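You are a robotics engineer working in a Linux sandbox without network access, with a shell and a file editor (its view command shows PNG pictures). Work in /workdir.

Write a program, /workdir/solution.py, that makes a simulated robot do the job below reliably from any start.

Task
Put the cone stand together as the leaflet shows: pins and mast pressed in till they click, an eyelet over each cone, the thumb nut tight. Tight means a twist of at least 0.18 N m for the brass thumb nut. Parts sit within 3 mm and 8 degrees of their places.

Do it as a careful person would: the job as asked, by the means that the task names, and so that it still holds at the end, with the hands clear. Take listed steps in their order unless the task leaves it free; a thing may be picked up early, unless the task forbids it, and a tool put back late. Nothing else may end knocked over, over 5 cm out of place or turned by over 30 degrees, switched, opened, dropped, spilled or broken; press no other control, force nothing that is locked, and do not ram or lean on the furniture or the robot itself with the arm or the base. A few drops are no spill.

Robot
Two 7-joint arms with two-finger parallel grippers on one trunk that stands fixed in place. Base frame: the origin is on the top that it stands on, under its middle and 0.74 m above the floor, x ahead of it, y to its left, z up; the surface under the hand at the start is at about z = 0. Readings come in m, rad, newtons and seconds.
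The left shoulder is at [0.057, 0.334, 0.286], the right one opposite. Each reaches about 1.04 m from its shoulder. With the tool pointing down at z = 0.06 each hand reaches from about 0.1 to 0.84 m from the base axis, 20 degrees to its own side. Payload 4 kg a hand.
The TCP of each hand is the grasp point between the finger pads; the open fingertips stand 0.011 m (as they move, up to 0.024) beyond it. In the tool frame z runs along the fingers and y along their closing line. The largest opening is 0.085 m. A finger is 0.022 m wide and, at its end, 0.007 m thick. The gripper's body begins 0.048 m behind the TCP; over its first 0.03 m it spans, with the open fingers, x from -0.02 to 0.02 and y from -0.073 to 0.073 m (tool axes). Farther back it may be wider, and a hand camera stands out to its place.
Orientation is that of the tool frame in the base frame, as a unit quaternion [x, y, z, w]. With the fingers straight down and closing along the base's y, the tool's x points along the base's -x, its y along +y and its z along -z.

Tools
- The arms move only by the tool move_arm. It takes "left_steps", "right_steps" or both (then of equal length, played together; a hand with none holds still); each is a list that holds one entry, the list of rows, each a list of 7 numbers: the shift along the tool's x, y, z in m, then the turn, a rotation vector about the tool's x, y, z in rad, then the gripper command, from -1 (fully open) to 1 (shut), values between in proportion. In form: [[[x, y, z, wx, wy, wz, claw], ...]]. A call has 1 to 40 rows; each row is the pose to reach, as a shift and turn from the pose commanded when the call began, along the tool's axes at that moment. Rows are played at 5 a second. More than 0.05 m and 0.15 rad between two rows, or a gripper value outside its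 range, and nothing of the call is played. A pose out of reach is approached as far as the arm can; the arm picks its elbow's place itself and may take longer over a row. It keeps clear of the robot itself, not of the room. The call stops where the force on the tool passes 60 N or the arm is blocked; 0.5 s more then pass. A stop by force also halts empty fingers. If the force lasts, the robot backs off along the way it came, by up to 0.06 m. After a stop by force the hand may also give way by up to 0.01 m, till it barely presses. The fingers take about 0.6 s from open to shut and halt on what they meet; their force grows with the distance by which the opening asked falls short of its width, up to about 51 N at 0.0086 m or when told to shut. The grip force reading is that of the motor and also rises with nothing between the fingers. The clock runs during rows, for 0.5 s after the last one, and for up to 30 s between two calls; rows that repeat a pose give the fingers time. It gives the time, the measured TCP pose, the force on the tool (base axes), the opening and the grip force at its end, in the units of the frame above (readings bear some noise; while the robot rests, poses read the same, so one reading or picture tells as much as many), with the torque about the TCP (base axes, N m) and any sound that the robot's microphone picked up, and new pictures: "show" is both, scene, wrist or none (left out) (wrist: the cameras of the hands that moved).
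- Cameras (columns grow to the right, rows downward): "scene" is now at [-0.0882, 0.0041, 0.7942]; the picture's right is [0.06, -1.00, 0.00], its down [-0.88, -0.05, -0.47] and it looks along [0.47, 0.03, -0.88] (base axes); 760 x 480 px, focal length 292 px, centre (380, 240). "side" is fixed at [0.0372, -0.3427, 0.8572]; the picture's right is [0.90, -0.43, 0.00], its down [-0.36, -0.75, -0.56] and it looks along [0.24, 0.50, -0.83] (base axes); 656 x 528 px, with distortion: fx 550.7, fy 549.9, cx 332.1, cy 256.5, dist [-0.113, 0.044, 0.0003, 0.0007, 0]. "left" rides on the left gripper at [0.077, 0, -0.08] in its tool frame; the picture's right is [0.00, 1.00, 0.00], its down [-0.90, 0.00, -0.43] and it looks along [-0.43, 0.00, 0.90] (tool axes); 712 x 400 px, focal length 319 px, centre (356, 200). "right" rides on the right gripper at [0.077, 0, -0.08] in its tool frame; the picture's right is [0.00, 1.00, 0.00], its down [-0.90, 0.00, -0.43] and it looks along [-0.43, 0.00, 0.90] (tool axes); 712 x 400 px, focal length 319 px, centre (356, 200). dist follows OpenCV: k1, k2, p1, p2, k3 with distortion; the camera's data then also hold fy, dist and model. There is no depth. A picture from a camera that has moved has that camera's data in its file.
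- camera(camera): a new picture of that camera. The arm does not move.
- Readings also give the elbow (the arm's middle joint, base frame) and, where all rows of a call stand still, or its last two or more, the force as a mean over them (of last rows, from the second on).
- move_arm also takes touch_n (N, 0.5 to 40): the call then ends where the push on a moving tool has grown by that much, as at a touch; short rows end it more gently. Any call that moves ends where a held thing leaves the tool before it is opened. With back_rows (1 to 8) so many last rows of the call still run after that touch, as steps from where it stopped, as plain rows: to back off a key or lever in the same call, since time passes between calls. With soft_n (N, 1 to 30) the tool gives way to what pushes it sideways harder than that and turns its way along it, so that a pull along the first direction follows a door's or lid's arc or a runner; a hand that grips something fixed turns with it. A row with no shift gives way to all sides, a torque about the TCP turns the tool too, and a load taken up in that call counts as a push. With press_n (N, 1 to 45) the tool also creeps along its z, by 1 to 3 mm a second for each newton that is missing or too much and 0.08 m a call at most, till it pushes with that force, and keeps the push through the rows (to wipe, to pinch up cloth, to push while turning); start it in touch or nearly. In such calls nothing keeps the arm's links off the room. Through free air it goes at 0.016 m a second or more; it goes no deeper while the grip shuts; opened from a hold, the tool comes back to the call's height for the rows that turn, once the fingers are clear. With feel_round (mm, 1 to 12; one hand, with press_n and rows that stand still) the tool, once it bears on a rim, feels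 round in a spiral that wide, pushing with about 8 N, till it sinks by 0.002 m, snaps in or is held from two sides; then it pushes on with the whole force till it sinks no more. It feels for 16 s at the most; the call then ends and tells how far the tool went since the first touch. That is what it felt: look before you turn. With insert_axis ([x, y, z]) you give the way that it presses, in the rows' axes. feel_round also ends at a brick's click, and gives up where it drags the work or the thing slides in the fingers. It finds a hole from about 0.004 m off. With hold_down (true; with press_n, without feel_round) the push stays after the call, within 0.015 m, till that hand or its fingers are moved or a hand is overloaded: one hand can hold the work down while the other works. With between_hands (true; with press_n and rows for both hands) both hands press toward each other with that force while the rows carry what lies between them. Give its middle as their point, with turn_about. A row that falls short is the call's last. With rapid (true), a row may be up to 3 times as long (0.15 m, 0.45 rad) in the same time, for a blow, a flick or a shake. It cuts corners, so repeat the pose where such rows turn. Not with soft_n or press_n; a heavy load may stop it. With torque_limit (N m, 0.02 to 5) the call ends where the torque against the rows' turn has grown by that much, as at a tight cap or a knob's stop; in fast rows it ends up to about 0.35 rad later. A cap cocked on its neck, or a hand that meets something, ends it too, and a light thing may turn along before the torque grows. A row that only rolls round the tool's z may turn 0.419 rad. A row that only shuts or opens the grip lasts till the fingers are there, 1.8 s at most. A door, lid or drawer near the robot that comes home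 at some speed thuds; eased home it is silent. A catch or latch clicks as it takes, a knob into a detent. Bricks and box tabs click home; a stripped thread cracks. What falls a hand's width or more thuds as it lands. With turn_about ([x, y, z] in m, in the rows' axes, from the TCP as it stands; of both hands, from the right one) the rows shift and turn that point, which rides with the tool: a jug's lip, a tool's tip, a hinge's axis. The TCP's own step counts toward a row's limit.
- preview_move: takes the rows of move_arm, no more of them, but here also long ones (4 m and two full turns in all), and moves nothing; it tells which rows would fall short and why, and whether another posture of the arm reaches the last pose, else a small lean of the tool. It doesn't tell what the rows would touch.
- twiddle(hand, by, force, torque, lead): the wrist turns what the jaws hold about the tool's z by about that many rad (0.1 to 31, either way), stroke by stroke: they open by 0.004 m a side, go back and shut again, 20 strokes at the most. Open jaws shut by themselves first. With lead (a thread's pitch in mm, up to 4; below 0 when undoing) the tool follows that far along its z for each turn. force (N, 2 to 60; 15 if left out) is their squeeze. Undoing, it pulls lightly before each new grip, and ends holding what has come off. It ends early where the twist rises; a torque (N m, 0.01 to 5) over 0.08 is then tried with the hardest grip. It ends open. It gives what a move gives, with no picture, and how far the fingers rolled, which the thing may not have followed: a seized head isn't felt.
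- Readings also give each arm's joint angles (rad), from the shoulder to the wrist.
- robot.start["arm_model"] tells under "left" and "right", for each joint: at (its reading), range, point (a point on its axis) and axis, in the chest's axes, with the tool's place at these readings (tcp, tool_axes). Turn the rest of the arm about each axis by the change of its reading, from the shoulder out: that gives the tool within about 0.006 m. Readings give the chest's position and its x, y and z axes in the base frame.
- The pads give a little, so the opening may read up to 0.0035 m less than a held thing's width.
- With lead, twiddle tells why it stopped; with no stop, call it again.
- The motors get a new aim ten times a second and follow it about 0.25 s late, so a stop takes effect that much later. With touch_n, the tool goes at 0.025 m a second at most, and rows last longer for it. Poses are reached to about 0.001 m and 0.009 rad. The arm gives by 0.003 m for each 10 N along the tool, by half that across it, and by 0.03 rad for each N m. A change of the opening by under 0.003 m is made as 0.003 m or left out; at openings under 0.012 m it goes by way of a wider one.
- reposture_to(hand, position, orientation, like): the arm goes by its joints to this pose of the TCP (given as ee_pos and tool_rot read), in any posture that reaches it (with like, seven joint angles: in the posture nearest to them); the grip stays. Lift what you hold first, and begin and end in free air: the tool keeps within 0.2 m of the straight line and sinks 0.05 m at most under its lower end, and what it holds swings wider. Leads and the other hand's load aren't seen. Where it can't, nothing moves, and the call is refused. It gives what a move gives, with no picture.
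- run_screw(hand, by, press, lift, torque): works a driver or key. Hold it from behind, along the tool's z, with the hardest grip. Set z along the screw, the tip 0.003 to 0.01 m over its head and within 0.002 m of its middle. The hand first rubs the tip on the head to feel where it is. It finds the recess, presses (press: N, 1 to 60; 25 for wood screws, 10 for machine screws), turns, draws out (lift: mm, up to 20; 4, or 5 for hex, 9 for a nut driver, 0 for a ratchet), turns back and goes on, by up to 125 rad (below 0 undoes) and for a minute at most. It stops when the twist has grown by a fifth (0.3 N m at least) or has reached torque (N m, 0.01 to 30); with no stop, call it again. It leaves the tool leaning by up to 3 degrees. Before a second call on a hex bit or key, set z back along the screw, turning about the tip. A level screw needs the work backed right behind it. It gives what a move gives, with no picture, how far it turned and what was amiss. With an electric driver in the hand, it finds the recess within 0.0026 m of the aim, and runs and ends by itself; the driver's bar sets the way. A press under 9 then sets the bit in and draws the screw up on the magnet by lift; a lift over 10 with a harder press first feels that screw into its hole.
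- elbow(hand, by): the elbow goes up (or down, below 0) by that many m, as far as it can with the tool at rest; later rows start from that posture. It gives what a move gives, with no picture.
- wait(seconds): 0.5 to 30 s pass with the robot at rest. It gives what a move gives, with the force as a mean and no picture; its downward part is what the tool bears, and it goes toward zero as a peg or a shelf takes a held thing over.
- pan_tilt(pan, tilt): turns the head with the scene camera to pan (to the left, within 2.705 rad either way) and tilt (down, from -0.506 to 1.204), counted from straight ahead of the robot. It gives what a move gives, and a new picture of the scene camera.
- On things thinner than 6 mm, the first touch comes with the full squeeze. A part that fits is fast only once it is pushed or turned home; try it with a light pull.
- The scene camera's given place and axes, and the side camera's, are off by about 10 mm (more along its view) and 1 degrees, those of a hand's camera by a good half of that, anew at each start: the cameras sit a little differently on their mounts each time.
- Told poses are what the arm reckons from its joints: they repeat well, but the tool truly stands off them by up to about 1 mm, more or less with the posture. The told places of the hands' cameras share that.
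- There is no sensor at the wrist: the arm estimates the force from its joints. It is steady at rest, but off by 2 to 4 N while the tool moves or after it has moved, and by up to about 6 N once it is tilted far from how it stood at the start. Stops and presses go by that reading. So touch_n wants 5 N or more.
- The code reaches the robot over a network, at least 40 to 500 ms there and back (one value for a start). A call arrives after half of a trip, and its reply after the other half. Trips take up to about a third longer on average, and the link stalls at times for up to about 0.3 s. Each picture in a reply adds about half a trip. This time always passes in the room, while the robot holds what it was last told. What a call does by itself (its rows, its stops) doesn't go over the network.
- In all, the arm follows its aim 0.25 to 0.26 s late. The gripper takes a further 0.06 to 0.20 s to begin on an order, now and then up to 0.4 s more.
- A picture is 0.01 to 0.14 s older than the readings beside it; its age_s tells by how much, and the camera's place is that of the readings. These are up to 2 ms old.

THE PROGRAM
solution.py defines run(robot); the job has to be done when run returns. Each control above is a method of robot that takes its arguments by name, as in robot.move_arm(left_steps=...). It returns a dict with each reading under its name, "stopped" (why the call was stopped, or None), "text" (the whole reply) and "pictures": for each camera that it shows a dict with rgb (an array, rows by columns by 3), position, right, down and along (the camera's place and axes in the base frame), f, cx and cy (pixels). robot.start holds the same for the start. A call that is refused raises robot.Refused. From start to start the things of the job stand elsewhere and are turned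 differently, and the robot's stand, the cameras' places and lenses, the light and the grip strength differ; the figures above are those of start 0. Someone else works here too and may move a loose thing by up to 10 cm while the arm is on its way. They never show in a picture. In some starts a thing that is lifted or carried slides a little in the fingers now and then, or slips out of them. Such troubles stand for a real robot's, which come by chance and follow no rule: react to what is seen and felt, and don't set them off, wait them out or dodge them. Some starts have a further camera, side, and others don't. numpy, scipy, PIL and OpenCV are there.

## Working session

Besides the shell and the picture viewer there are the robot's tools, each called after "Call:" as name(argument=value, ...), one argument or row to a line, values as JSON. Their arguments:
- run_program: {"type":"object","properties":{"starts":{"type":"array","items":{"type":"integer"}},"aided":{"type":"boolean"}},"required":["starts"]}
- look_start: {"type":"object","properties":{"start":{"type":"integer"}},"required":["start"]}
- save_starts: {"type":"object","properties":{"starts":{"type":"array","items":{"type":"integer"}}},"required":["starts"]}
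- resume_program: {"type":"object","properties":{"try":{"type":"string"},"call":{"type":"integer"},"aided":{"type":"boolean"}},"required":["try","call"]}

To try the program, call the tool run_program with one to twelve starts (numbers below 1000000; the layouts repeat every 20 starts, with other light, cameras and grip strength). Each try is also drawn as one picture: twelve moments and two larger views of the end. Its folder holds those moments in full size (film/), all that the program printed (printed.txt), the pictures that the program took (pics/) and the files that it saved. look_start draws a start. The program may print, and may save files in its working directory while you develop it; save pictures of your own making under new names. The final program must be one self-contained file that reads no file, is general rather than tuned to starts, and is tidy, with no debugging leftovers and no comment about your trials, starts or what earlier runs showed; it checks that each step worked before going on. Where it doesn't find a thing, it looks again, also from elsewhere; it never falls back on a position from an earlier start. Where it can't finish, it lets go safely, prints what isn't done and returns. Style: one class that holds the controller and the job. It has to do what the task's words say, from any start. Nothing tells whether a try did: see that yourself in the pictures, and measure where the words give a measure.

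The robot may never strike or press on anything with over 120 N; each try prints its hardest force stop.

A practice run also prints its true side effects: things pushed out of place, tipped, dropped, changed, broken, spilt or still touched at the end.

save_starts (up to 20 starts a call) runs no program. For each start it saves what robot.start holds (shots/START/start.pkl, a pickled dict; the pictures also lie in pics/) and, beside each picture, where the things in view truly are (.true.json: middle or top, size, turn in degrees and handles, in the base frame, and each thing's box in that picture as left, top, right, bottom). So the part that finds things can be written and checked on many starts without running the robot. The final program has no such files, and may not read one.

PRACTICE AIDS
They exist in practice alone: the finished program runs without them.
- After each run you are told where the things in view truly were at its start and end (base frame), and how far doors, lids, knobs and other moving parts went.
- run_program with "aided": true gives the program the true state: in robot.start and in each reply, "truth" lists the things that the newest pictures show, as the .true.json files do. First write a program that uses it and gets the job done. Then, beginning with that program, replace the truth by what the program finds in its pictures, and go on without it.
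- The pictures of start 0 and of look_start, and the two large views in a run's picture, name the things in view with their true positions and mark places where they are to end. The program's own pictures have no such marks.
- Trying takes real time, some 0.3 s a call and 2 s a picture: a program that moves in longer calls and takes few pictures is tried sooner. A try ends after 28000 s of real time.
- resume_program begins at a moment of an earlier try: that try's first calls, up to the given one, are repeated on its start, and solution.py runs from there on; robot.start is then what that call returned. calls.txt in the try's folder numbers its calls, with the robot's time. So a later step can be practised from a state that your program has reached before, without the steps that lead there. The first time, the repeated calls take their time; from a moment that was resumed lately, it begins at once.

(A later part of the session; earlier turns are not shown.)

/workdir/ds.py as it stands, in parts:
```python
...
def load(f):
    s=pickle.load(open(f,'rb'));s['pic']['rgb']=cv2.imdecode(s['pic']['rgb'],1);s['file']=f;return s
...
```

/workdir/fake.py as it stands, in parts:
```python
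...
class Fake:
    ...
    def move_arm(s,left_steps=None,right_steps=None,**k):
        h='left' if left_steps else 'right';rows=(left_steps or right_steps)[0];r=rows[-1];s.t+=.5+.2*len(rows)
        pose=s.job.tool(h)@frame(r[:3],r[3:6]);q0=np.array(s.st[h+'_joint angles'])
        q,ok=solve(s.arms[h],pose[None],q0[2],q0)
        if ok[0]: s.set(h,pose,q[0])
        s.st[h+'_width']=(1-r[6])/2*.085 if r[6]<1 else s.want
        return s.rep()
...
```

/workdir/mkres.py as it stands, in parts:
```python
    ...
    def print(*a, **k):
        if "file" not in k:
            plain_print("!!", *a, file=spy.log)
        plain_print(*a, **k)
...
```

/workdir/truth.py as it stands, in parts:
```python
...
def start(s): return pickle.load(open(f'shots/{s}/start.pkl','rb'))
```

Call:
run_program(
  starts=[80,81,82,83,85,89,90,92,94,96,97,98],
  aided=false,
)

```text
start 80: the program ran to its end; ended at 624 s after 221 calls; force stops 0; side effects: none; picture: runs/023_start80/film.png
truly, at the start (base frame, m): cone stand base middle [0.24, 0.018, 0.018], turned -131.0 degrees; red thread cone middle [0.245, 0.226, 0.033], turned -58.0 degrees; gold thread cone middle [0.421, -0.011, 0.033], turned 49.0 degrees; thread guide bar middle [0.203, -0.183, 0.005], turned -88.0 degrees; spool pin middle [0.334, 0.151, 0.057], turned 66.0 degrees; spool pin middle [0.384, 0.128, 0.057], turned 66.0 degrees; square mast middle [0.434, 0.106, 0.101], turned -114.0 degrees; brass thumb nut middle [0.317, -0.04, 0.009], turned -104.0 degrees; cone stand leaflet middle [0.467, -0.156, 0.133], turned -135.0 degrees; parts block middle [0.384, 0.128, 0.016], turned -24.0 degrees; red small triangle patch middle [0.571, 0.414, 0.01], turned -135.0 degrees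; yellow large triangle patch middle [0.665, 0.395, 0.01], turned -138.0 degrees; blue large triangle patch middle [0.704, 0.314, 0.01], turned -133.0 degrees; red small triangle patch middle [0.631, 0.474, 0.01], turned -135.0 degrees; blue large triangle patch middle [0.775, 0.272, 0.01], turned -133.0 degrees
truly, at the end (base frame, m): cone stand base middle [0.239, 0.019, 0.018], turned -147.0 degrees; red thread cone middle [0.193, -0.012, 0.059], turned -144.0 degrees; gold thread cone middle [0.285, 0.048, 0.059], turned 109.0 degrees; thread guide bar middle [0.239, 0.018, 0.186], turned -148.0 degrees; spool pin middle [0.193, -0.011, 0.048], turned 32.0 degrees; spool pin middle [0.286, 0.048, 0.048], turned 77.0 degrees; square mast middle [0.239, 0.019, 0.104], turned -147.0 degrees; brass thumb nut middle [0.239, 0.019, 0.199], turned -50.0 degrees; parts block middle [0.384, 0.128, 0.016], turned -24.0 degrees; cone stand leaflet middle [0.467, -0.156, 0.133], turned -135.0 degrees
The cone stand is put together. [221]

start 81: the program ran to its end; ended at 1133 s after 429 calls; force stops 0; side effects: none; picture: runs/023_start81/film.png
truly, at the start (base frame, m): cone stand base middle [0.283, 0.036, 0.018], turned 78.0 degrees; red thread cone middle [0.002, -0.211, 0.033], turned 20.0 degrees; gold thread cone middle [0.102, -0.131, 0.033], turned 6.0 degrees; thread guide bar middle [0.103, 0.119, 0.005], turned 53.0 degrees; spool pin middle [0.395, 0.238, 0.057], turned 29.0 degrees; spool pin middle [0.422, 0.19, 0.057], turned 29.0 degrees; square mast middle [0.448, 0.142, 0.101], turned -151.0 degrees; brass thumb nut middle [0.147, 0.256, 0.009], turned 77.0 degrees; cone stand leaflet middle [0.48, -0.08, 0.133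], turned -136.0 degrees; parts block middle [0.422, 0.19, 0.016], turned -61.0 degrees; red small triangle patch middle [0.535, 0.45, 0.01], turned -135.0 degrees; blue large triangle patch middle [0.669, 0.35, 0.01], turned -133.0 degrees; yellow large triangle patch middle [0.63, 0.431, 0.01], turned -138.0 degrees; red small triangle patch middle [0.595, 0.51, 0.01], turned -135.0 degrees; blue large triangle patch middle [0.74, 0.307, 0.01], turned -133.0 degrees
truly, at the end (base frame, m): cone stand base middle [0.284, 0.032, 0.018], turned 74.0 degrees; red thread cone middle [0.27, -0.021, 0.059], turned -58.0 degrees; gold thread cone middle [0.299, 0.085, 0.059], turned 95.0 degrees; thread guide bar middle [0.284, 0.032, 0.186], turned 74.0 degrees; spool pin middle [0.269, -0.021, 0.048], turned -20.0 degrees; spool pin middle [0.299, 0.085, 0.048], turned 89.0 degrees; square mast middle [0.284, 0.032, 0.104], turned 164.0 degrees; brass thumb nut middle [0.284, 0.032, 0.199], turned 48.0 degrees; cone stand leaflet middle [0.48, -0.08, 0.133], turned -136.0 degrees; parts block middle [0.422, 0.19, 0.016], turned -61.0 degrees
Second pin: the second pin slipped out of the fingers. [49]
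Second pin: the fingers didn't get hold of the second pin. [81]
Gold cone: the gold cone slipped out of the fingers. [196]
Gold cone: the gold cone slipped out of the fingers. [248]
The cone stand is put together. [429]

start 82: the program ran to its end; ended at 780 s after 284 calls; force stops 0; side effects: none; picture: runs/023_start82/film.png
truly, at the start (base frame, m): cone stand base middle [0.203, 0.161, 0.018], turned 130.0 degrees; red thread cone middle [0.343, 0.034, 0.033], turned -15.0 degrees; gold thread cone middle [0.411, -0.215, 0.033], turned -29.0 degrees; thread guide bar middle [0.485, 0.033, 0.005], turned -71.0 degrees; spool pin middle [0.383, 0.247, 0.057], turned 95.0 degrees; spool pin middle [0.437, 0.252, 0.057], turned 95.0 degrees; square mast middle [0.492, 0.257, 0.101], turned -85.0 degrees; brass thumb nut middle [0.308, -0.155, 0.009], turned 174.0 degrees; blue large triangle patch middle [0.476, 0.57, 0.01], turned -88.0 degrees; blue large triangle patch middle [0.556, 0.59, 0.01], turned -88.0 degrees; yellow large triangle patch middle [0.391, 0.6, 0.01], turned -93.0 degrees; parts block middle [0.437, 0.252, 0.016], turned 5.0 degrees; red small triangle patch middle [0.311, 0.546, 0.01], turned -90.0 degrees; yellow large triangle patch middle [0.476, 0.7, 0.01], turned -93.0 degrees; cone stand leaflet middle [0.648, 0.048, 0.133], turned -90.0 degrees; red small triangle patch middle [0.396, 0.716, 0.01], turned -90.0 degrees
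truly, at the end (base frame, m): cone stand base middle [0.203, 0.161, 0.018], turned 130.0 degrees; red thread cone middle [0.168, 0.203, 0.059], turned 136.0 degrees; gold thread cone middle [0.237, 0.119, 0.059], turned 77.0 degrees; thread guide bar middle [0.203, 0.161, 0.186], turned -51.0 degrees; spool pin middle [0.168, 0.203, 0.048], turned 114.0 degrees; spool pin middle [0.238, 0.118, 0.048], turned 145.0 degrees; square mast middle [0.203, 0.161, 0.104], turned -141.0 degrees; brass thumb nut middle [0.203, 0.161, 0.199], turned -131.0 degrees; parts block middle [0.437, 0.251, 0.016], turned 6.0 degrees
Gold cone: the gold cone slipped out of the fingers. [93]
The cone stand is put together. [284]

start 83: the program ran to its end; ended at 672 s after 206 calls; force stops 0; side effects: none; picture: runs/023_start83/film.png
truly, at the start (base frame, m): cone stand base middle [0.296, 0.057, 0.018], turned 159.0 degrees; red thread cone middle [0.383, -0.228, 0.033], turned 2.0 degrees; gold thread cone middle [0.268, -0.126, 0.033], turned 73.0 degrees; thread guide bar middle [0.372, -0.062, 0.005], turned -168.0 degrees; spool pin middle [0.295, 0.246, 0.057], turned 97.0 degrees; spool pin middle [0.349, 0.253, 0.057], turned 97.0 degrees; square mast middle [0.404, 0.26, 0.101], turned -83.0 degrees; brass thumb nut middle [0.318, -0.341, 0.009], turned 83.0 degrees; blue large triangle patch middle [0.426, 0.52, 0.01], turned -88.0 degrees; blue large triangle patch middle [0.506, 0.54, 0.01], turned -88.0 degrees; cone stand leaflet middle [0.576, 0.017, 0.133], turned -86.0 degrees; parts block middle [0.349, 0.253, 0.016], turned 7.0 degrees; yellow large triangle patch middle [0.341, 0.55, 0.01], turned -93.0 degrees; red small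 triangle patch middle [0.261, 0.496, 0.01], turned -90.0 degrees; yellow large triangle patch middle [0.426, 0.65, 0.01], turned -93.0 degrees; red small triangle patch middle [0.346, 0.666, 0.01], turned -90.0 degrees
truly, at the end (base frame, m): cone stand base middle [0.295, 0.057, 0.018], turned 159.0 degrees; red thread cone middle [0.244, 0.077, 0.059], turned -86.0 degrees; gold thread cone middle [0.347, 0.037, 0.059], turned -22.0 degrees; thread guide bar middle [0.295, 0.057, 0.186], turned -22.0 degrees; spool pin middle [0.244, 0.077, 0.048], turned -21.0 degrees; spool pin middle [0.347, 0.037, 0.048], turned 39.0 degrees; square mast middle [0.295, 0.057, 0.104], turned -112.0 degrees; brass thumb nut middle [0.295, 0.057, 0.199], turned -128.0 degrees; parts block middle [0.35, 0.253, 0.016], turned 7.0 degrees; cone stand leaflet middle [0.576, 0.017, 0.133], turned -86.0 degrees; blue large triangle patch middle [0.426, 0.52, 0.01], turned -88.0 degrees; red small triangle patch middle [0.261, 0.496, 0.01], turned -90.0 degrees; yellow large triangle patch middle [0.341, 0.55, 0.01], turned -93.0 degrees; blue large triangle patch middle [0.506, 0.54, 0.01], turned -88.0 degrees; red small triangle patch middle [0.261, 0.581, 0.01], turned -90.0 degrees
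The cone stand is put together. [206]

start 85: the program ran to its end; ended at 549 s after 204 calls; force stops 0; side effects: none; picture: runs/023_start85/film.png
truly, at the start (base frame, m): cone stand base middle [0.313, -0.355, 0.018], turned -91.0 degrees; red thread cone middle [0.449, -0.401, 0.033], turned -151.0 degrees; gold thread cone middle [0.422, -0.513, 0.033], turned -4.0 degrees; thread guide bar middle [0.233, -0.637, 0.005], turned -134.0 degrees; spool pin middle [0.373, -0.184, 0.057], turned 99.0 degrees; spool pin middle [0.427, -0.175, 0.057], turned 99.0 degrees; square mast middle [0.481, -0.166, 0.101], turned -81.0 degrees; brass thumb nut middle [0.489, -0.549, 0.009], turned -137.0 degrees; cone stand leaflet middle [0.641, -0.33, 0.133], turned -90.0 degrees; parts block middle [0.427, -0.175, 0.016], turned 9.0 degrees; blue large triangle patch middle [0.476, 0.17, 0.01], turned -88.0 degrees; red small triangle patch middle [0.31, 0.147, 0.01], turned -90.0 degrees
truly, at the end (base frame, m): cone stand base middle [0.313, -0.356, 0.018], turned -91.0 degrees; red thread cone middle [0.314, -0.301, 0.059], turned 17.0 degrees; gold thread cone middle [0.313, -0.411, 0.06], turned 141.0 degrees; thread guide bar middle [0.313, -0.356, 0.186], turned -91.0 degrees; spool pin middle [0.314, -0.301, 0.048], turned 76.0 degrees; spool pin middle [0.313, -0.411, 0.048], turned 29.0 degrees; square mast middle [0.313, -0.356, 0.104], turned -91.0 degrees; brass thumb nut middle [0.313, -0.356, 0.199], turned -113.0 degrees; parts block middle [0.427, -0.175, 0.016], turned 9.0 degrees; cone stand leaflet middle [0.641, -0.33, 0.133], turned -90.0 degrees; red small triangle patch middle [0.395, 0.317, 0.01], turned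 -90.0 degrees; red small triangle patch middle [0.31, 0.317, 0.01], turned -90.0 degrees; yellow large triangle patch middle [0.476, 0.3, 0.01], turned -93.0 degrees; red small triangle patch middle [0.31, 0.232, 0.01], turned -90.0 degrees; yellow large triangle patch middle [0.391, 0.2, 0.01], turned -93.0 degrees; green square patch middle [0.209, 0.377, 0.01], turned -87.0 degrees
The cone stand is put together. [204]

start 89: the program ran to its end; ended at 718 s after 254 calls; force stops 0; side effects: none; picture: runs/023_start89/film.png
truly, at the start (base frame, m): cone stand base middle [0.231, 0.009, 0.018], turned -135.0 degrees; red thread cone middle [0.127, 0.085, 0.033], turned -26.0 degrees; gold thread cone middle [0.375, -0.01, 0.033], turned -120.0 degrees; thread guide bar middle [0.086, -0.128, 0.005], turned -143.0 degrees; spool pin middle [0.31, 0.236, 0.057], turned 81.0 degrees; spool pin middle [0.364, 0.227, 0.057], turned 81.0 degrees; square mast middle [0.418, 0.219, 0.101], turned -99.0 degrees; brass thumb nut middle [0.267, -0.116, 0.009], turned -15.0 degrees; cone stand leaflet middle [0.454, -0.131, 0.133], turned -134.0 degrees; parts block middle [0.364, 0.227, 0.016], turned -9.0 degrees; red small triangle patch middle [0.535, 0.379, 0.01], turned -135.0 degrees; yellow large triangle patch middle [0.63, 0.36, 0.01], turned -138.0 degrees; red small triangle patch middle [0.595, 0.439, 0.01], turned -135.0 degrees; blue large triangle patch middle [0.669, 0.279, 0.01], turned -133.0 degrees; red small triangle patch middle [0.655, 0.499, 0.01], turned -135.0 degrees; red small triangle patch middle [0.716, 0.439, 0.01], turned -135.0 degrees
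truly, at the end (base frame, m): cone stand base middle [0.231, 0.009, 0.018], turned -135.0 degrees; red thread cone middle [0.192, -0.029, 0.059], turned -150.0 degrees; gold thread cone middle [0.27, 0.049, 0.059], turned -48.0 degrees; thread guide bar middle [0.231, 0.009, 0.186], turned -135.0 degrees; spool pin middle [0.192, -0.029, 0.048], turned 25.0 degrees; spool pin middle [0.27, 0.048, 0.048], turned 90.0 degrees; square mast middle [0.231, 0.009, 0.104], turned -135.0 degrees; brass thumb nut middle [0.231, 0.009, 0.199], turned 48.0 degrees; cone stand leaflet middle [0.454, -0.131, 0.133], turned -134.0 degrees; parts block middle [0.364, 0.227, 0.016], turned -9.0 degrees
Thumb nut: the thumb nut slipped out of the fingers. [193]
The cone stand is put together. [254]

start 90: the program ran to its end; ended at 746 s after 265 calls; force stops 0; side effects: none; picture: runs/023_start90/film.png
truly, at the start (base frame, m): cone stand base middle [0.236, 0.072, 0.018], turned 119.0 degrees; red thread cone middle [0.222, -0.095, 0.033], turned 141.0 degrees; gold thread cone middle [0.335, -0.24, 0.033], turned -132.0 degrees; thread guide bar middle [0.165, -0.223, 0.005], turned -51.0 degrees; spool pin middle [0.296, 0.235, 0.057], turned 96.0 degrees; spool pin middle [0.35, 0.241, 0.057], turned 96.0 degrees; square mast middle [0.405, 0.247, 0.101], turned -84.0 degrees; brass thumb nut middle [0.384, 0.16, 0.009], turned 83.0 degrees; parts block middle [0.35, 0.241, 0.016], turned 6.0 degrees; cone stand leaflet middle [0.569, 0.028, 0.133], turned -89.0 degrees; blue large triangle patch middle [0.426, 0.52, 0.01], turned -88.0 degrees; blue large triangle patch middle [0.506, 0.54, 0.01], turned -88.0 degrees; yellow large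 triangle patch middle [0.341, 0.55, 0.01], turned -93.0 degrees; red small triangle patch middle [0.261, 0.496, 0.01], turned -90.0 degrees; red small triangle patch middle [0.261, 0.581, 0.01], turned -90.0 degrees; yellow large triangle patch middle [0.426, 0.65, 0.01], turned -93.0 degrees
truly, at the end (base frame, m): cone stand base middle [0.236, 0.073, 0.018], turned 118.0 degrees; red thread cone middle [0.211, 0.121, 0.059], turned -140.0 degrees; gold thread cone middle [0.262, 0.024, 0.059], turned -22.0 degrees; thread guide bar middle [0.236, 0.073, 0.186], turned -63.0 degrees; spool pin middle [0.21, 0.121, 0.048], turned 118.0 degrees; spool pin middle [0.262, 0.024, 0.048], turned 139.0 degrees; square mast middle [0.236, 0.073, 0.104], turned -152.0 degrees; brass thumb nut middle [0.236, 0.073, 0.199], turned 90.0 degrees; parts block middle [0.351, 0.241, 0.016], turned 6.0 degrees; cone stand leaflet middle [0.569, 0.028, 0.133], turned -89.0 degrees
Gold cone: the gold cone slipped out of the fingers. [97]
The cone stand is put together. [265]

start 92: the program ran to its end; ended at 623 s after 202 calls; force stops 0; side effects: none; picture: runs/023_start92/film.png
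truly, at the start (base frame, m): cone stand base middle [0.303, 0.014, 0.018], turned 33.0 degrees; red thread cone middle [0.129, -0.054, 0.033], turned 160.0 degrees; gold thread cone middle [0.235, -0.161, 0.033], turned 81.0 degrees; thread guide bar middle [0.353, -0.254, 0.005], turned -166.0 degrees; spool pin middle [0.197, 0.205, 0.057], turned 95.0 degrees; spool pin middle [0.252, 0.21, 0.057], turned 95.0 degrees; square mast middle [0.307, 0.215, 0.101], turned -85.0 degrees; brass thumb nut middle [0.352, -0.127, 0.009], turned 130.0 degrees; cone stand leaflet middle [0.591, 0.029, 0.133], turned -90.0 degrees; blue large triangle patch middle [0.426, 0.52, 0.01], turned -88.0 degrees; blue large triangle patch middle [0.506, 0.54, 0.01], turned -88.0 degrees; yellow large triangle patch middle [0.341, 0.55, 0.01], turned -93.0 degrees; parts block middle [0.252, 0.21, 0.016], turned 5.0 degrees; red small triangle patch middle [0.26, 0.497, 0.01], turned -90.0 degrees; yellow large triangle patch middle [0.425, 0.65, 0.01], turned -93.0 degrees
truly, at the end (base frame, m): cone stand base middle [0.302, 0.014, 0.018], turned 33.0 degrees; red thread cone middle [0.256, -0.017, 0.059], turned -4.0 degrees; gold thread cone middle [0.348, 0.044, 0.059], turned 143.0 degrees; thread guide bar middle [0.302, 0.014, 0.186], turned -148.0 degrees; spool pin middle [0.256, -0.016, 0.048], turned 33.0 degrees; spool pin middle [0.348, 0.044, 0.048], turned 93.0 degrees; square mast middle [0.302, 0.014, 0.104], turned -147.0 degrees; brass thumb nut middle [0.302, 0.014, 0.199], turned -156.0 degrees; cone stand leaflet middle [0.591, 0.029, 0.133], turned -90.0 degrees; parts block middle [0.252, 0.209, 0.016], turned 5.0 degrees; red small triangle patch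 middle [0.26, 0.497, 0.01], turned -90.0 degrees; yellow large triangle patch middle [0.341, 0.55, 0.01], turned -93.0 degrees; red small triangle patch middle [0.26, 0.582, 0.01], turned -90.0 degrees; blue large triangle patch middle [0.426, 0.52, 0.01], turned -88.0 degrees
The cone stand is put together. [202]

start 94: the program ran to its end; ended at 585 s after 193 calls; force stops 0; side effects: none; picture: runs/023_start94/film.png
truly, at the start (base frame, m): cone stand base middle [0.218, -0.082, 0.018], turned -141.0 degrees; red thread cone middle [0.461, -0.055, 0.033], turned -7.0 degrees; gold thread cone middle [0.389, -0.131, 0.033], turned 99.0 degrees; thread guide bar middle [0.239, -0.371, 0.005], turned 81.0 degrees; spool pin middle [0.383, 0.043, 0.057], turned 103.0 degrees; spool pin middle [0.437, 0.056, 0.057], turned 103.0 degrees; square mast middle [0.49, 0.068, 0.101], turned -77.0 degrees; brass thumb nut middle [0.431, -0.254, 0.009], turned 60.0 degrees; parts block middle [0.437, 0.056, 0.016], turned 13.0 degrees; cone stand leaflet middle [0.642, -0.165, 0.133], turned -92.0 degrees; blue large triangle patch middle [0.476, 0.37, 0.01], turned -88.0 degrees; red small triangle patch middle [0.31, 0.347, 0.01], turned -90.0 degrees; blue large triangle patch middle [0.556, 0.39, 0.01], turned -88.0 degrees; yellow large triangle patch middle [0.391, 0.4, 0.01], turned -93.0 degrees
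truly, at the end (base frame, m): cone stand base middle [0.218, -0.083, 0.018], turned -141.0 degrees; red thread cone middle [0.176, -0.117, 0.059], turned 143.0 degrees; gold thread cone middle [0.261, -0.048, 0.059], turned -128.0 degrees; thread guide bar middle [0.218, -0.083, 0.186], turned 39.0 degrees; spool pin middle [0.175, -0.117, 0.048], turned -141.0 degrees; spool pin middle [0.261, -0.048, 0.048], turned 41.0 degrees; square mast middle [0.218, -0.083, 0.104], turned -141.0 degrees; brass thumb nut middle [0.218, -0.083, 0.199], turned 22.0 degrees; parts block middle [0.437, 0.056, 0.016], turned 13.0 degrees
The cone stand is put together. [193]

start 96: the program ran to its end; ended at 650 s after 244 calls; force stops 0; side effects: none; picture: runs/023_start96/film.png
truly, at the start (base frame, m): cone stand base middle [0.317, 0.082, 0.018], turned -110.0 degrees; red thread cone middle [0.171, -0.088, 0.033], turned -102.0 degrees; gold thread cone middle [0.368, -0.151, 0.033], turned -82.0 degrees; thread guide bar middle [0.207, -0.219, 0.005], turned 30.0 degrees; spool pin middle [0.254, 0.273, 0.057], turned 110.0 degrees; spool pin middle [0.306, 0.291, 0.057], turned 110.0 degrees; square mast middle [0.358, 0.31, 0.101], turned -70.0 degrees; brass thumb nut middle [0.133, 0.084, 0.009], turned 167.0 degrees; cone stand leaflet middle [0.54, 0.11, 0.133], turned -92.0 degrees; blue large triangle patch middle [0.456, 0.59, 0.01], turned -88.0 degrees; blue large triangle patch middle [0.376, 0.57, 0.01], turned -88.0 degrees; yellow large triangle patch middle [0.291, 0.6, 0.01], turned -93.0 degrees; yellow large triangle patch middle [0.376, 0.7, 0.01], turned -93.0 degrees; parts block middle [0.306, 0.291, 0.016],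 turned 20.0 degrees; red small triangle patch middle [0.296, 0.716, 0.01], turned -90.0 degrees
truly, at the end (base frame, m): cone stand base middle [0.316, 0.082, 0.018], turned -110.0 degrees; red thread cone middle [0.297, 0.03, 0.059], turned 92.0 degrees; gold thread cone middle [0.335, 0.134, 0.059], turned -27.0 degrees; thread guide bar middle [0.316, 0.082, 0.186], turned 70.0 degrees; spool pin middle [0.297, 0.03, 0.048], turned 70.0 degrees; spool pin middle [0.335, 0.133, 0.048], turned 130.0 degrees; square mast middle [0.316, 0.082, 0.104], turned -110.0 degrees; brass thumb nut middle [0.316, 0.082, 0.199], turned -99.0 degrees; cone stand leaflet middle [0.54, 0.11, 0.133], turned -92.0 degrees; parts block middle [0.306, 0.291, 0.016], turned 20.0 degrees
Gold cone: the gold cone doesn't show in the fingers as it should. [98]
The cone stand is put together. [244]

start 97: the program ran to its end; ended at 626 s after 231 calls; force stops 0; side effects: none; picture: runs/023_start97/film.png
truly, at the start (base frame, m): cone stand base middle [0.272, 0.035, 0.018], turned 39.0 degrees; red thread cone middle [0.076, -0.091, 0.033], turned -130.0 degrees; gold thread cone middle [0.41, -0.009, 0.033], turned 116.0 degrees; thread guide bar middle [0.111, -0.164, 0.005], turned 53.0 degrees; spool pin middle [0.391, 0.239, 0.057], turned 11.0 degrees; spool pin middle [0.401, 0.185, 0.057], turned 11.0 degrees; square mast middle [0.411, 0.131, 0.101], turned -169.0 degrees; brass thumb nut middle [0.114, 0.056, 0.009], turned 150.0 degrees; cone stand leaflet middle [0.482, -0.148, 0.133], turned -134.0 degrees; parts block middle [0.401, 0.185, 0.016], turned -79.0 degrees; red small triangle patch middle [0.571, 0.414, 0.01], turned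 -135.0 degrees; yellow large triangle patch middle [0.665, 0.395, 0.01], turned -138.0 degrees; blue large triangle patch middle [0.704, 0.314, 0.01], turned -133.0 degrees; red small triangle patch middle [0.631, 0.474, 0.01], turned -135.0 degrees; blue large triangle patch middle [0.775, 0.272, 0.01], turned -133.0 degrees; red small triangle patch middle [0.691, 0.534, 0.01], turned -135.0 degrees
truly, at the end (base frame, m): cone stand base middle [0.271, 0.035, 0.018], turned 34.0 degrees; red thread cone middle [0.226, 0.004, 0.059], turned -67.0 degrees; gold thread cone middle [0.317, 0.066, 0.059], turned 63.0 degrees; thread guide bar middle [0.271, 0.035, 0.186], turned 34.0 degrees; spool pin middle [0.226, 0.004, 0.048], turned -56.0 degrees; spool pin middle [0.317, 0.066, 0.048], turned -101.0 degrees; square mast middle [0.271, 0.035, 0.104], turned 124.0 degrees; brass thumb nut middle [0.271, 0.035, 0.199], turned 109.0 degrees; cone stand leaflet middle [0.482, -0.148, 0.133], turned -134.0 degrees; parts block middle [0.401, 0.185, 0.016], turned -80.0 degrees
Gold cone: the fingers didn't get hold of the gold cone. [98]
The cone stand is put together. [231]

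start 98: the program ran to its end; ended at 1038 s after 372 calls; force stops 0; side effects: none; picture: runs/023_start98/film.png
truly, at the start (base frame, m): cone stand base middle [0.264, 0.065, 0.018], turned -97.0 degrees; red thread cone middle [0.392, 0.063, 0.033], turned -63.0 degrees; gold thread cone middle [0.44, -0.25, 0.033], turned 135.0 degrees; thread guide bar middle [0.157, -0.149, 0.005], turned -120.0 degrees; spool pin middle [0.198, 0.308, 0.057], turned 65.0 degrees; spool pin middle [0.248, 0.286, 0.057], turned 65.0 degrees; square mast middle [0.298, 0.263, 0.101], turned -115.0 degrees; brass thumb nut middle [0.122, 0.09, 0.009], turned -20.0 degrees; cone stand leaflet middle [0.539, 0.054, 0.133], turned -91.0 degrees; blue large triangle patch middle [0.456, 0.59, 0.01], turned -88.0 degrees; blue large triangle patch middle [0.376, 0.57, 0.01], turned -88.0 degrees; yellow large triangle patch middle [0.291, 0.6, 0.01], turned -93.0 degrees; yellow large triangle patch middle [0.375, 0.7, 0.01], turned -93.0 degrees; red small triangle patch middle [0.21, 0.547, 0.01], turned -90.0 degrees; parts block middle [0.248, 0.286, 0.016], turned -25.0 degrees; red small triangle patch middle [0.295, 0.717, 0.01], turned -90.0 degrees
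truly, at the end (base frame, m): cone stand base middle [0.27, 0.057, 0.018], turned -136.0 degrees; red thread cone middle [0.231, 0.019, 0.059], turned 170.0 degrees; gold thread cone middle [0.308, 0.096, 0.059], turned -123.0 degrees; thread guide bar middle [0.27, 0.057, 0.186], turned -137.0 degrees; spool pin middle [0.23, 0.019, 0.048], turned 78.0 degrees; spool pin middle [0.309, 0.096, 0.048], turned 80.0 degrees; square mast middle [0.27, 0.057, 0.104], turned -135.0 degrees; brass thumb nut middle [0.27, 0.057, 0.199], turned -167.0 degrees; blue large triangle patch middle [0.376, 0.57, 0.01], turned -88.0 degrees; yellow large triangle patch middle [0.291, 0.6, 0.01], turned -93.0 degrees; blue large triangle patch middle [0.456, 0.59, 0.01], turned -88.0 degrees; yellow large triangle patch middle [0.375, 0.7, 0.01], turned -93.0 degrees; cone stand leaflet middle [0.539, 0.054, 0.133], turned -91.0 degrees; red small triangle patch middle [0.21, 0.547, 0.01], turned -90.0 degrees; red small triangle patch middle [0.295, 0.717, 0.01], turned -90.0 degrees; red small triangle patch middle [0.21, 0.632, 0.01], turned -90.0 degrees
Second pin: the second pin slipped out of the fingers. [50]
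Gold cone: the gold cone slipped out of the fingers. [129]
Thumb nut: the twist rose to only 0.18 N m. [343]
The cone stand is put together. [372]
```

```bash
cd /workdir && grep -h "screw_down twist" runs/023_*/log.txt | tr '\n' ' '; echo; for s in 98 80; do echo == $s; grep -n "screw_down\|^!!" runs/023_start$s/log.txt | cut -c1-420; done; grep -n "twiddle" runs/023_start98/calls.txt | head; tail -5 runs/023_start98/calls.txt | cut -c1-400
```

```text
## screw_down twist 0.31 ## screw_down twist 0.24 ## screw_down twist 0.25 ## screw_down twist 0.26 ## screw_down twist 0.25 ## screw_down twist 0.27 ## screw_down twist 0.31 ## screw_down twist 0.26 ## screw_down twist 0.24 ## screw_down twist 0.23 ## screw_down twist 0.30 ## screw_down twist 0.18 ## screw_down twist 0.24 
== 98
57:!! Second pin: the second pin slipped out of the fingers.
152:!! Gold cone: the gold cone slipped out of the fingers.
366:314 t 800 cpu 0.0 screw_down twiddle r  [0.2691, 0.0602, 0.2229] w 0.0369 F [-1.8, -0.6, 0.8]  fingers rolled: 16.232 | strokes: 6
367:315 t 861 cpu 0.0 screw_down twiddle r  [0.2689, 0.0605, 0.22] w 0.0375 F [-0.9, -0.3, 0.3]  fingers rolled: 12.566 | strokes: 5
368:316 t 916 cpu 0.0 screw_down twiddle r  [0.2684, 0.0605, 0.2184] w 0.0375 F [-0.2, -1.5, 0.4]  fingers rolled: 8.762 | strokes: 5 | stopped: the twist at the wrist rose to the torque asked for
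369:317 t 917 cpu 0.0 screw_down/set_fingers move_arm r  [0.2684, 0.0605, 0.2184] w 0.0344 F [-0.2, -1.5, 0.4]  
370:318 t 918 cpu 0.0 screw_down/set_fingers move_arm r  [0.2684, 0.0605, 0.2184] w 0.0248 F [-0.3, -1.6, 0.6]  
371:319 t 921 cpu 0.0 screw_down move_arm r  [0.2682, 0.0603, 0.2176] w 0.0248 F [0.1, 0.7, 0.6]  
372:320 t 923 cpu 0.0 screw_down/set_fingers move_arm r  [0.2687, 0.0607, 0.2185] w 0.0357 F [-0.3, 0.8, -0.1]  
373:321 t 924 cpu 0.0 screw_down move_arm r  [0.2687, 0.0598, 0.218] w 0.0357 F [-1.2, -0.4, 1.0]  
374:322 t 926 cpu 0.0 screw_down/set_fingers move_arm r  [0.2685, 0.0598, 0.218] w 0.0251 F [-1.5, -0.9, 1.3]  
375:323 t 929 cpu 0.0 screw_down move_arm r  [0.2689, 0.0604, 0.2175] w 0.0248 F [-0.2, -0.6, 1.0]  
376:324 t 932 cpu 0.0 screw_down/set_fingers move_arm r  [0.2687, 0.0605, 0.2186] w 0.0347 F [-0.8, -1.7, 1.2]  
377:325 t 933 cpu 0.0 screw_down move_arm r  [0.2685, 0.0606, 0.2184] w 0.0347 F [0.6, -1.6, 1.0]  
378:326 t 934 cpu 0.0 screw_down/set_fingers move_arm r  [0.2685, 0.0606, 0.2185] w 0.0251 F [0.7, -1.6, 1.3]  
379:327 t 938 cpu 0.0 screw_down move_arm r  [0.2684, 0.0606, 0.2176] w 0.0251 F [0.2, -1.2, 0.9]  
380:328 t 940 cpu 0.0 screw_down/set_fingers move_arm r  [0.2683, 0.0606, 0.2185] w 0.0353 F [-0.4, -1.3, 2.1]  
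381:329 t 942 cpu 0.0 screw_down move_arm r  [0.2691, 0.0601, 0.2184] w 0.0353 F [-1.1, -0.6, -1.0]  
382:330 t 943 cpu 0.0 screw_down/set_fingers move_arm r  [0.2686, 0.0599, 0.2184] w 0.0248 F [-1.7, -2.4, -0.3]  
383:331 t 947 cpu 0.0 screw_down move_arm r  [0.2683, 0.0603, 0.2178] w 0.0251 F [0.1, -1.0, -0.4]  
384:332 t 949 cpu 0.0 screw_down/set_fingers move_arm r  [0.2683, 0.0605, 0.2182] w 0.0353 F [-0.3, -0.9, 0.1]  
385:333 t 951 cpu 0.0 screw_down move_arm r  [0.2691, 0.0602, 0.2183] w 0.0353 F [-0.1, -0.2, 0.1]  
386:334 t 952 cpu 0.0 screw_down/set_fingers move_arm r  [0.2684, 0.0598, 0.2182] w 0.0251 F [-1.0, -1.8, 0.3]  
387:335 t 955 cpu 0.0 screw_down move_arm r  [0.2691, 0.0602, 0.2176] w 0.0248 F [1.9, 0.4, -0.6]  
388:336 t 956 cpu 0.0 screw_down/set_fingers move_arm r  [0.2688, 0.0605, 0.2184] w 0.0357 F [-0.5, 0.5, -0.1]  
389:337 t 958 cpu 0.0 screw_down move_arm r  [0.2692, 0.0604, 0.2181] w 0.0357 F [-0.9, 0.0, 0.2]  
390:338 t 959 cpu 0.0 screw_down/set_fingers move_arm r  [0.2686, 0.06, 0.218] w 0.0251 F [-1.9, -0.9, 1.0]  
391:339 t 963 cpu 0.0 screw_down move_arm r  [0.2688, 0.0605, 0.2178] w 0.0248 F [0.7, -2.2, 1.2]  
392:340 t 965 cpu 0.0 screw_down/set_fingers move_arm r  [0.2688, 0.0604, 0.2184] w 0.0357 F [-1.3, -2.8, 0.3]  
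393:341 t 967 cpu 0.0 screw_down move_arm r  [0.2683, 0.0604, 0.2186] w 0.0357 F [-1.4, -1.8, 0.1]  
394:## screw_down twist 0.18
397:!! Thumb nut: the twist rose to only 0.18 N m.
411:355 t 1007 cpu 0.0 screw_down twiddle r  [0.2705, 0.058, 0.2201] w 0.0369 F [-0.8, -0.1, 2.4]  fingers rolled: 0.035 | strokes: 2 | stopped: the twist at the wrist rose to the torque asked for
412:356 t 1008 cpu 0.0 screw_down/set_fingers move_arm r  [0.2705, 0.058, 0.2201] w 0.0369 F [-0.8, 0.0, 2.4]  
413:357 t 1010 cpu 0.0 screw_down/set_fingers move_arm r  [0.2705, 0.058, 0.2201] w 0.0248 F [-0.8, 0.0, 2.6]  
414:358 t 1013 cpu 0.0 screw_down move_arm r  [0.2708, 0.0576, 0.22] w 0.0251 F [-0.6, -0.9, 2.5]  
415:359 t 1014 cpu 0.0 screw_down/set_fingers move_arm r  [0.2708, 0.0576, 0.22] w 0.0357 F [-0.9, -0.6, 2.4]  
416:360 t 1016 cpu 0.0 screw_down move_arm r  [0.2704, 0.0577, 0.2199] w 0.0357 F [-0.2, -0.4, -0.1]  
417:361 t 1017 cpu 0.0 screw_down/set_fingers move_arm r  [0.2702, 0.0577, 0.2198] w 0.0248 F [-0.6, -0.2, 0.2]  
418:362 t 1020 cpu 0.0 screw_down move_arm r  [0.2707, 0.0577, 0.2197] w 0.0251 F [-0.2, -2.3, -0.3]  
419:363 t 1022 cpu 0.0 screw_down/set_fingers move_arm r  [0.2704, 0.0576, 0.2196] w 0.0357 F [1.1, -1.4, -0.3]  
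420:364 t 1023 cpu 0.0 screw_down move_arm r  [0.2704, 0.0578, 0.2197] w 0.0357 F [-0.8, -1.1, 0.8]  
421:365 t 1024 cpu 0.0 screw_down/set_fingers move_arm r  [0.2704, 0.058, 0.2207] w 0.0248 F [-1.0, -0.6, 0.9]  
422:366 t 1028 cpu 0.0 screw_down move_arm r  [0.2702, 0.0577, 0.2205] w 0.0251 F [0.1, 0.3, 0.5]  
423:367 t 1029 cpu 0.0 screw_down/set_fingers move_arm r  [0.2702, 0.0577, 0.2205] w 0.0357 F [-0.2, 0.5, 0.5]  
424:368 t 1030 cpu 0.0 screw_down move_arm r  [0.2701, 0.0581, 0.22] w 0.0357 F [-0.2, -1.8, -0.4]  
425:## screw_down twist 0.24
431:!! The cone stand is put together.
== 80
223:194 t 466 cpu 0.0 screw_down twiddle l  [0.2398, 0.0187, 0.2225] w 0.0377 F [-1.0, 1.1, -1.9]  fingers rolled: 17.977 | strokes: 6
224:195 t 526 cpu 0.0 screw_down twiddle l  [0.2396, 0.018, 0.2207] w 0.0377 F [-0.8, 1.1, -0.3]  fingers rolled: 13.09 | strokes: 5
225:196 t 576 cpu 0.0 screw_down twiddle l  [0.2393, 0.0185, 0.2187] w 0.0377 F [-0.3, 1.9, 0.5]  fingers rolled: 6.51 | strokes: 5 | stopped: the twist at the wrist rose to the torque asked for
226:197 t 577 cpu 0.0 screw_down/set_fingers move_arm l  [0.2393, 0.0185, 0.2186] w 0.0348 F [-0.2, 2.0, 0.5]  
227:198 t 578 cpu 0.0 screw_down/set_fingers move_arm l  [0.2393, 0.0185, 0.2187] w 0.0247 F [-0.3, 2.0, 0.8]  
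228:199 t 582 cpu 0.0 screw_down move_arm l  [0.2393, 0.0189, 0.218] w 0.0247 F [1.0, -0.4, -1.9]  
229:200 t 584 cpu 0.0 screw_down/set_fingers move_arm l  [0.2391, 0.0182, 0.2188] w 0.0356 F [0.3, 0.8, -1.5]  
230:201 t 585 cpu 0.0 screw_down move_arm l  [0.2392, 0.0187, 0.2191] w 0.0356 F [-0.4, 1.6, 0.6]  
231:202 t 587 cpu 0.0 screw_down/set_fingers move_arm l  [0.239, 0.0184, 0.2192] w 0.0252 F [-0.2, 1.5, 0.3]  
232:203 t 590 cpu 0.0 screw_down move_arm l  [0.2392, 0.0185, 0.2176] w 0.0247 F [-0.3, 1.6, -1.1]  
233:204 t 592 cpu 0.0 screw_down/set_fingers move_arm l  [0.239, 0.0186, 0.2183] w 0.0348 F [0.6, -0.9, -0.1]  
234:205 t 594 cpu 0.0 screw_down move_arm l  [0.2388, 0.0181, 0.2186] w 0.0348 F [0.4, 0.6, -0.7]  
235:206 t 595 cpu 0.0 screw_down/set_fingers move_arm l  [0.2388, 0.0181, 0.2186] w 0.0247 F [0.0, -0.2, -0.5]  
236:207 t 599 cpu 0.0 screw_down move_arm l  [0.2396, 0.0187, 0.218] w 0.0252 F [0.6, 2.0, -1.0]  
237:208 t 601 cpu 0.0 screw_down/set_fingers move_arm l  [0.2395, 0.0186, 0.2186] w 0.0348 F [-0.6, 2.3, -0.5]  
238:209 t 602 cpu 0.0 screw_down move_arm l  [0.2391, 0.0188, 0.2186] w 0.0348 F [-2.1, 1.5, 1.2]  
239:210 t 603 cpu 0.0 screw_down/set_fingers move_arm l  [0.2394, 0.0185, 0.2186] w 0.0252 F [-1.1, 0.9, 1.1]  
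240:211 t 607 cpu 0.0 screw_down move_arm l  [0.2391, 0.0188, 0.2182] w 0.0252 F [0.4, 2.5, 0.9]  
241:212 t 609 cpu 0.0 screw_down/set_fingers move_arm l  [0.2388, 0.0182, 0.2189] w 0.0351 F [-0.2, 1.9, -1.8]  
242:213 t 610 cpu 0.0 screw_down move_arm l  [0.2392, 0.0187, 0.2193] w 0.0351 F [-0.4, 2.6, -1.0]  
243:214 t 612 cpu 0.0 screw_down/set_fingers move_arm l  [0.239, 0.0186, 0.2194] w 0.0252 F [-1.4, 1.7, -0.5]  
244:215 t 615 cpu 0.0 screw_down move_arm l  [0.2396, 0.0187, 0.2195] w 0.0252 F [-1.4, 0.8, 0.1]  
245:216 t 616 cpu 0.0 screw_down/set_fingers move_arm l  [0.2395, 0.0187, 0.2194] w 0.0348 F [-1.2, 1.4, -0.2]  
246:217 t 617 cpu 0.0 screw_down move_arm l  [0.2396, 0.0184, 0.2194] w 0.0348 F [-0.1, 1.0, -1.0]  
247:## screw_down twist 0.31
253:!! The cone stand is put together.
313:313 800.2 s twiddle
314:314 860.9 s twiddle
315:315 915.6 s twiddle
354:354 1007.3 s twiddle
367 1030.4 s move_arm
368 1031.9 s move_arm
369 1033.6 s move_arm
370 1033.9 s camera
371 1038.0 s move_arm
```

```bash
cd /workdir && cat > u2.py <<'E'
import glob,pickle,numpy as np,sys
for r in sys.argv[1:]:
    last=None;o=[]
    for f in sorted(glob.glob(r+'/shot*.pkl')):
        s=pickle.load(open(f,'rb'));b=s['things']['base']['pose']
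        if b is None: continue
        y=np.degrees(np.arctan2(b[1,0],b[0,0]))
        if last is None or abs((y-last+90)%180-90)>1.2: o.append(f"call {s['call']} {s['tag'][-28:]} yaw {y:.0f}");last=y
    print(r,*o,sep='\n   ')
E
python3 u2.py runs/023_start{98,80,97,81}
```

```text
runs/023_start98
   call 3 take/pick/calibrate/look yaw 84
   call 99 take/pick/close_in/look yaw 79
   call 348 take/pick/close_in/look yaw 44
runs/023_start80
   call 3 take/pick/calibrate/look yaw 50
runs/023_start97
   call 3 take/pick/calibrate/look yaw 39
runs/023_start81
   call 3 take/pick/calibrate/look yaw 78
   call 87 nd/lookouts/views_round/look yaw 77
   call 98 take/pick/calibrate/look yaw 78
```

```bash
cd /workdir && grep -n twiddle runs/023_start80/calls.txt; head -3 runs/023_start80/calls.txt; cp -r dev dev_v4; cat > solution.py <<'E'
import numpy as np
from scipy.spatial.transform import Rotation
H="left"
def run(robot):
    def tell(tag,r):
        t={k:[x for x in r.get("truth") or [] if k in x["name"]] for k in ("stand base","thumb nut","guide bar")}
        y=lambda k:[v for kk,v in t[k][0].items() if "yaw" in kk or "turn" in kk][0] if t[k] else None
        R=Rotation.from_quat(r[H+"_tool_rot"]).as_matrix()
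        print(tag,f"tool {np.degrees(np.arctan2(R[1,0],R[0,0])):.1f} z {r[H+'_ee_pos'][2]} Mz {r[H+'_moment'][2]} Fz {r[H+'_contact_force'][2]} g {r[H+'_grasp_force']} j7 {r[H+'_joint angles'][6]} base {y('stand base')} bar {y('guide bar')} nut {y('thumb nut')} {t['thumb nut'][0]['centre'][2] if t['thumb nut'] else ''}",r["stopped"] or "")
    def move(rows,claw,**k):
        return robot.move_arm(**{H+"_steps":[[[0,0,0,0,0,float(a),claw] for a in rows]]},**k)
    r=robot.twiddle(hand=H,by=31,force=25,torque=0.06,lead=1.0);print(r["text"]);tell("tw",r)
    OPEN=1-2*.035/.085
    tell("open",move([0,0],OPEN,show="wrist"))
    for i in range(4): tell("wait",robot.wait(seconds=1))
    if r[H+"_joint angles"][6]*robot.start.get("s",1)<9: tell("back",move([-.3,-.6,-.6],OPEN,show="wrist"))
    for i in range(2): tell("free",move([.02,.04,.04],OPEN))
    tell("shut",move([0,0],1,show="wrist"))
    for i in range(22): tell("step",move([.025,.05,.05],1,show="wrist"))
    for i in range(3): tell("wait",robot.wait(seconds=1))
    tell("open",move([0,0],OPEN,show="wrist"))
    for i in range(3): tell("wait",robot.wait(seconds=1))
E
```

```text
194:194 465.7 s twiddle
195:195 525.6 s twiddle
196:196 576.1 s twiddle
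1 12.8 s reposture_to
2 16.3 s reposture_to
3 16.4 s camera
```

Call:
resume_program(
  try="023_start80",
  call=194,
  aided=true,
)

```text
start 80: the program ran to its end; ended at 592 s after 39 calls; force stops 0; side effects: none; picture: runs/024_start80/film.png
truly, at the start (base frame, m): cone stand base middle [0.24, 0.018, 0.018], turned -131.0 degrees; red thread cone middle [0.245, 0.226, 0.033], turned -58.0 degrees; gold thread cone middle [0.421, -0.011, 0.033], turned 49.0 degrees; thread guide bar middle [0.203, -0.183, 0.005], turned -88.0 degrees; spool pin middle [0.334, 0.151, 0.057], turned 66.0 degrees; spool pin middle [0.384, 0.128, 0.057], turned 66.0 degrees; square mast middle [0.434, 0.106, 0.101], turned -114.0 degrees; brass thumb nut middle [0.317, -0.04, 0.009], turned -104.0 degrees; cone stand leaflet middle [0.467, -0.156, 0.133], turned -135.0 degrees; parts block middle [0.384, 0.128, 0.016], turned -24.0 degrees; red small triangle patch middle [0.571, 0.414, 0.01], turned -135.0 degrees; yellow large triangle patch middle [0.665, 0.395, 0.01], turned -138.0 degrees; blue large triangle patch middle [0.704, 0.314, 0.01], turned -133.0 degrees; red small triangle patch middle [0.631, 0.474, 0.01], turned -135.0 degrees; blue large triangle patch middle [0.775, 0.272, 0.01], turned -133.0 degrees
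truly, at the end (base frame, m): cone stand base middle [0.237, 0.022, 0.018], turned -128.0 degrees; red thread cone middle [0.203, -0.021, 0.059], turned -126.0 degrees; gold thread cone middle [0.271, 0.065, 0.059], turned 128.0 degrees; thread guide bar middle [0.238, 0.022, 0.186], turned -128.0 degrees; spool pin middle [0.203, -0.021, 0.048], turned 51.0 degrees; spool pin middle [0.272, 0.065, 0.048], turned 96.0 degrees; square mast middle [0.237, 0.022, 0.104], turned -128.0 degrees; brass thumb nut middle [0.237, 0.022, 0.199], turned -53.0 degrees; parts block middle [0.384, 0.128, 0.016], turned -24.0 degrees; cone stand leaflet middle [0.467, -0.156, 0.133], turned -135.0 degrees
201 Mz -0.04 Fz -0.7 g 43.9 j7 2.777 base -131.0 bar -131.0 nut -5.0 0.2 
step tool 87.4 z 0.2201 Mz 0.11 Fz -1.1 g 43.6 j7 2.813 base -131.0 bar -131.0 nut -8.0 0.2 
step tool 84.4 z 0.2201 Mz 0.13 Fz -0.7 g 43.4 j7 2.857 base -131.0 bar -131.0 nut -11.0 0.2 
step tool 81.2 z 0.22 Mz -0.04 Fz -0.8 g 43.6 j7 2.899 base -131.0 bar -131.0 nut -14.0 0.2 
step tool 78.7 z 0.22 Mz 0.02 Fz 1.1 g 43.5 j7 2.89 base -131.0 bar -131.0 nut -17.0 0.2 
step tool 75.6 z 0.22 Mz -0.02 Fz -0.7 g 44.2 j7 2.916 base -131.0 bar -131.0 nut -20.0 0.2 
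step tool 72.9 z 0.22 Mz 0.05 Fz 0.4 g 43.8 j7 2.934 base -131.0 bar -131.0 nut -23.0 0.2 
step tool 70.0 z 0.22 Mz 0.05 Fz -0.8 g 44.1 j7 2.953 base -131.0 bar -131.0 nut -26.0 0.2 
step tool 67.2 z 0.22 Mz 0.05 Fz 0.3 g 43.6 j7 2.995 base -131.0 bar -131.0 nut -28.0 0.2 
step tool 64.2 z 0.22 Mz 0.09 Fz -1.4 g 43.7 j7 3.0 base -131.0 bar -131.0 nut -31.0 0.2 
step tool 61.7 z 0.22 Mz 0.05 Fz -1.3 g 43.8 j7 3.037 base -131.0 bar -131.0 nut -34.0 0.2 
step tool 58.7 z 0.22 Mz -0.03 Fz -1.3 g 43.3 j7 3.058 base -131.0 bar -131.0 nut -37.0 0.2 
step tool 56.0 z 0.22 Mz 0.03 Fz 0.2 g 43.6 j7 3.06 base -131.0 bar -131.0 nut -40.0 0.199 
step tool 52.9 z 0.2199 Mz 0.07 Fz 0.4 g 43.2 j7 3.06 base -131.0 bar -131.0 nut -43.0 0.199 
step tool 49.9 z 0.2199 Mz 0.13 Fz 0.4 g 44.1 j7 3.06 base -131.0 bar -131.0 nut -46.0 0.199 
step tool 47.1 z 0.2199 Mz 0.08 Fz 1.4 g 43.8 j7 3.058 base -131.0 bar -131.0 nut -49.0 0.199 
step tool 45.6 z 0.2202 Mz 0.11 Fz -0.3 g 44.3 j7 3.056 base -131.0 bar -131.0 nut -50.0 0.2 
step tool 44.6 z 0.2204 Mz 0.13 Fz 3.2 g 43.5 j7 3.063 base -130.0 bar -130.0 nut -51.0 0.2 
step tool 44.1 z 0.2209 Mz 0.16 Fz 4.2 g 44.1 j7 3.063 base -130.0 bar -130.0 nut -52.0 0.2 
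step tool 43.3 z 0.2209 Mz 0.07 Fz 5.3 g 43.9 j7 3.067 base -129.0 bar -129.0 nut -53.0 0.201 
wait tool 43.3 z 0.2209 Mz 0.07 Fz 5.5 g 43.8 j7 3.067 base -129.0 bar -129.0 nut -53.0 0.201 
wait tool 43.3 z 0.2209 Mz 0.07 Fz 5.5 g 44.1 j7 3.067 base -129.0 bar -129.0 nut -53.0 0.201 
wait tool 43.3 z 0.221 Mz 0.07 Fz 5.8 g 44.0 j7 3.067 base -128.0 bar -129.0 nut -53.0 0.201 
open tool 43.3 z 0.2202 Mz 0.07 Fz -0.2 g 0.0 j7 3.075 base -128.0 bar -128.0 nut -53.0 0.199 
wait tool 43.3 z 0.2202 Mz 0.07 Fz -0.2 g 0.1 j7 3.075 base -128.0 bar -128.0 nut -53.0 0.199 
wait tool 43.3 z 0.2202 Mz 0.06 Fz -0.2 g 0.1 j7 3.075 base -128.0 bar -128.0 nut -53.0 0.199 
wait tool 43.3 z 0.2202 Mz 0.07 Fz -0.2 g 0.1 j7 3.075 base -128.0 bar -128.0 nut -53.0 0.199
```

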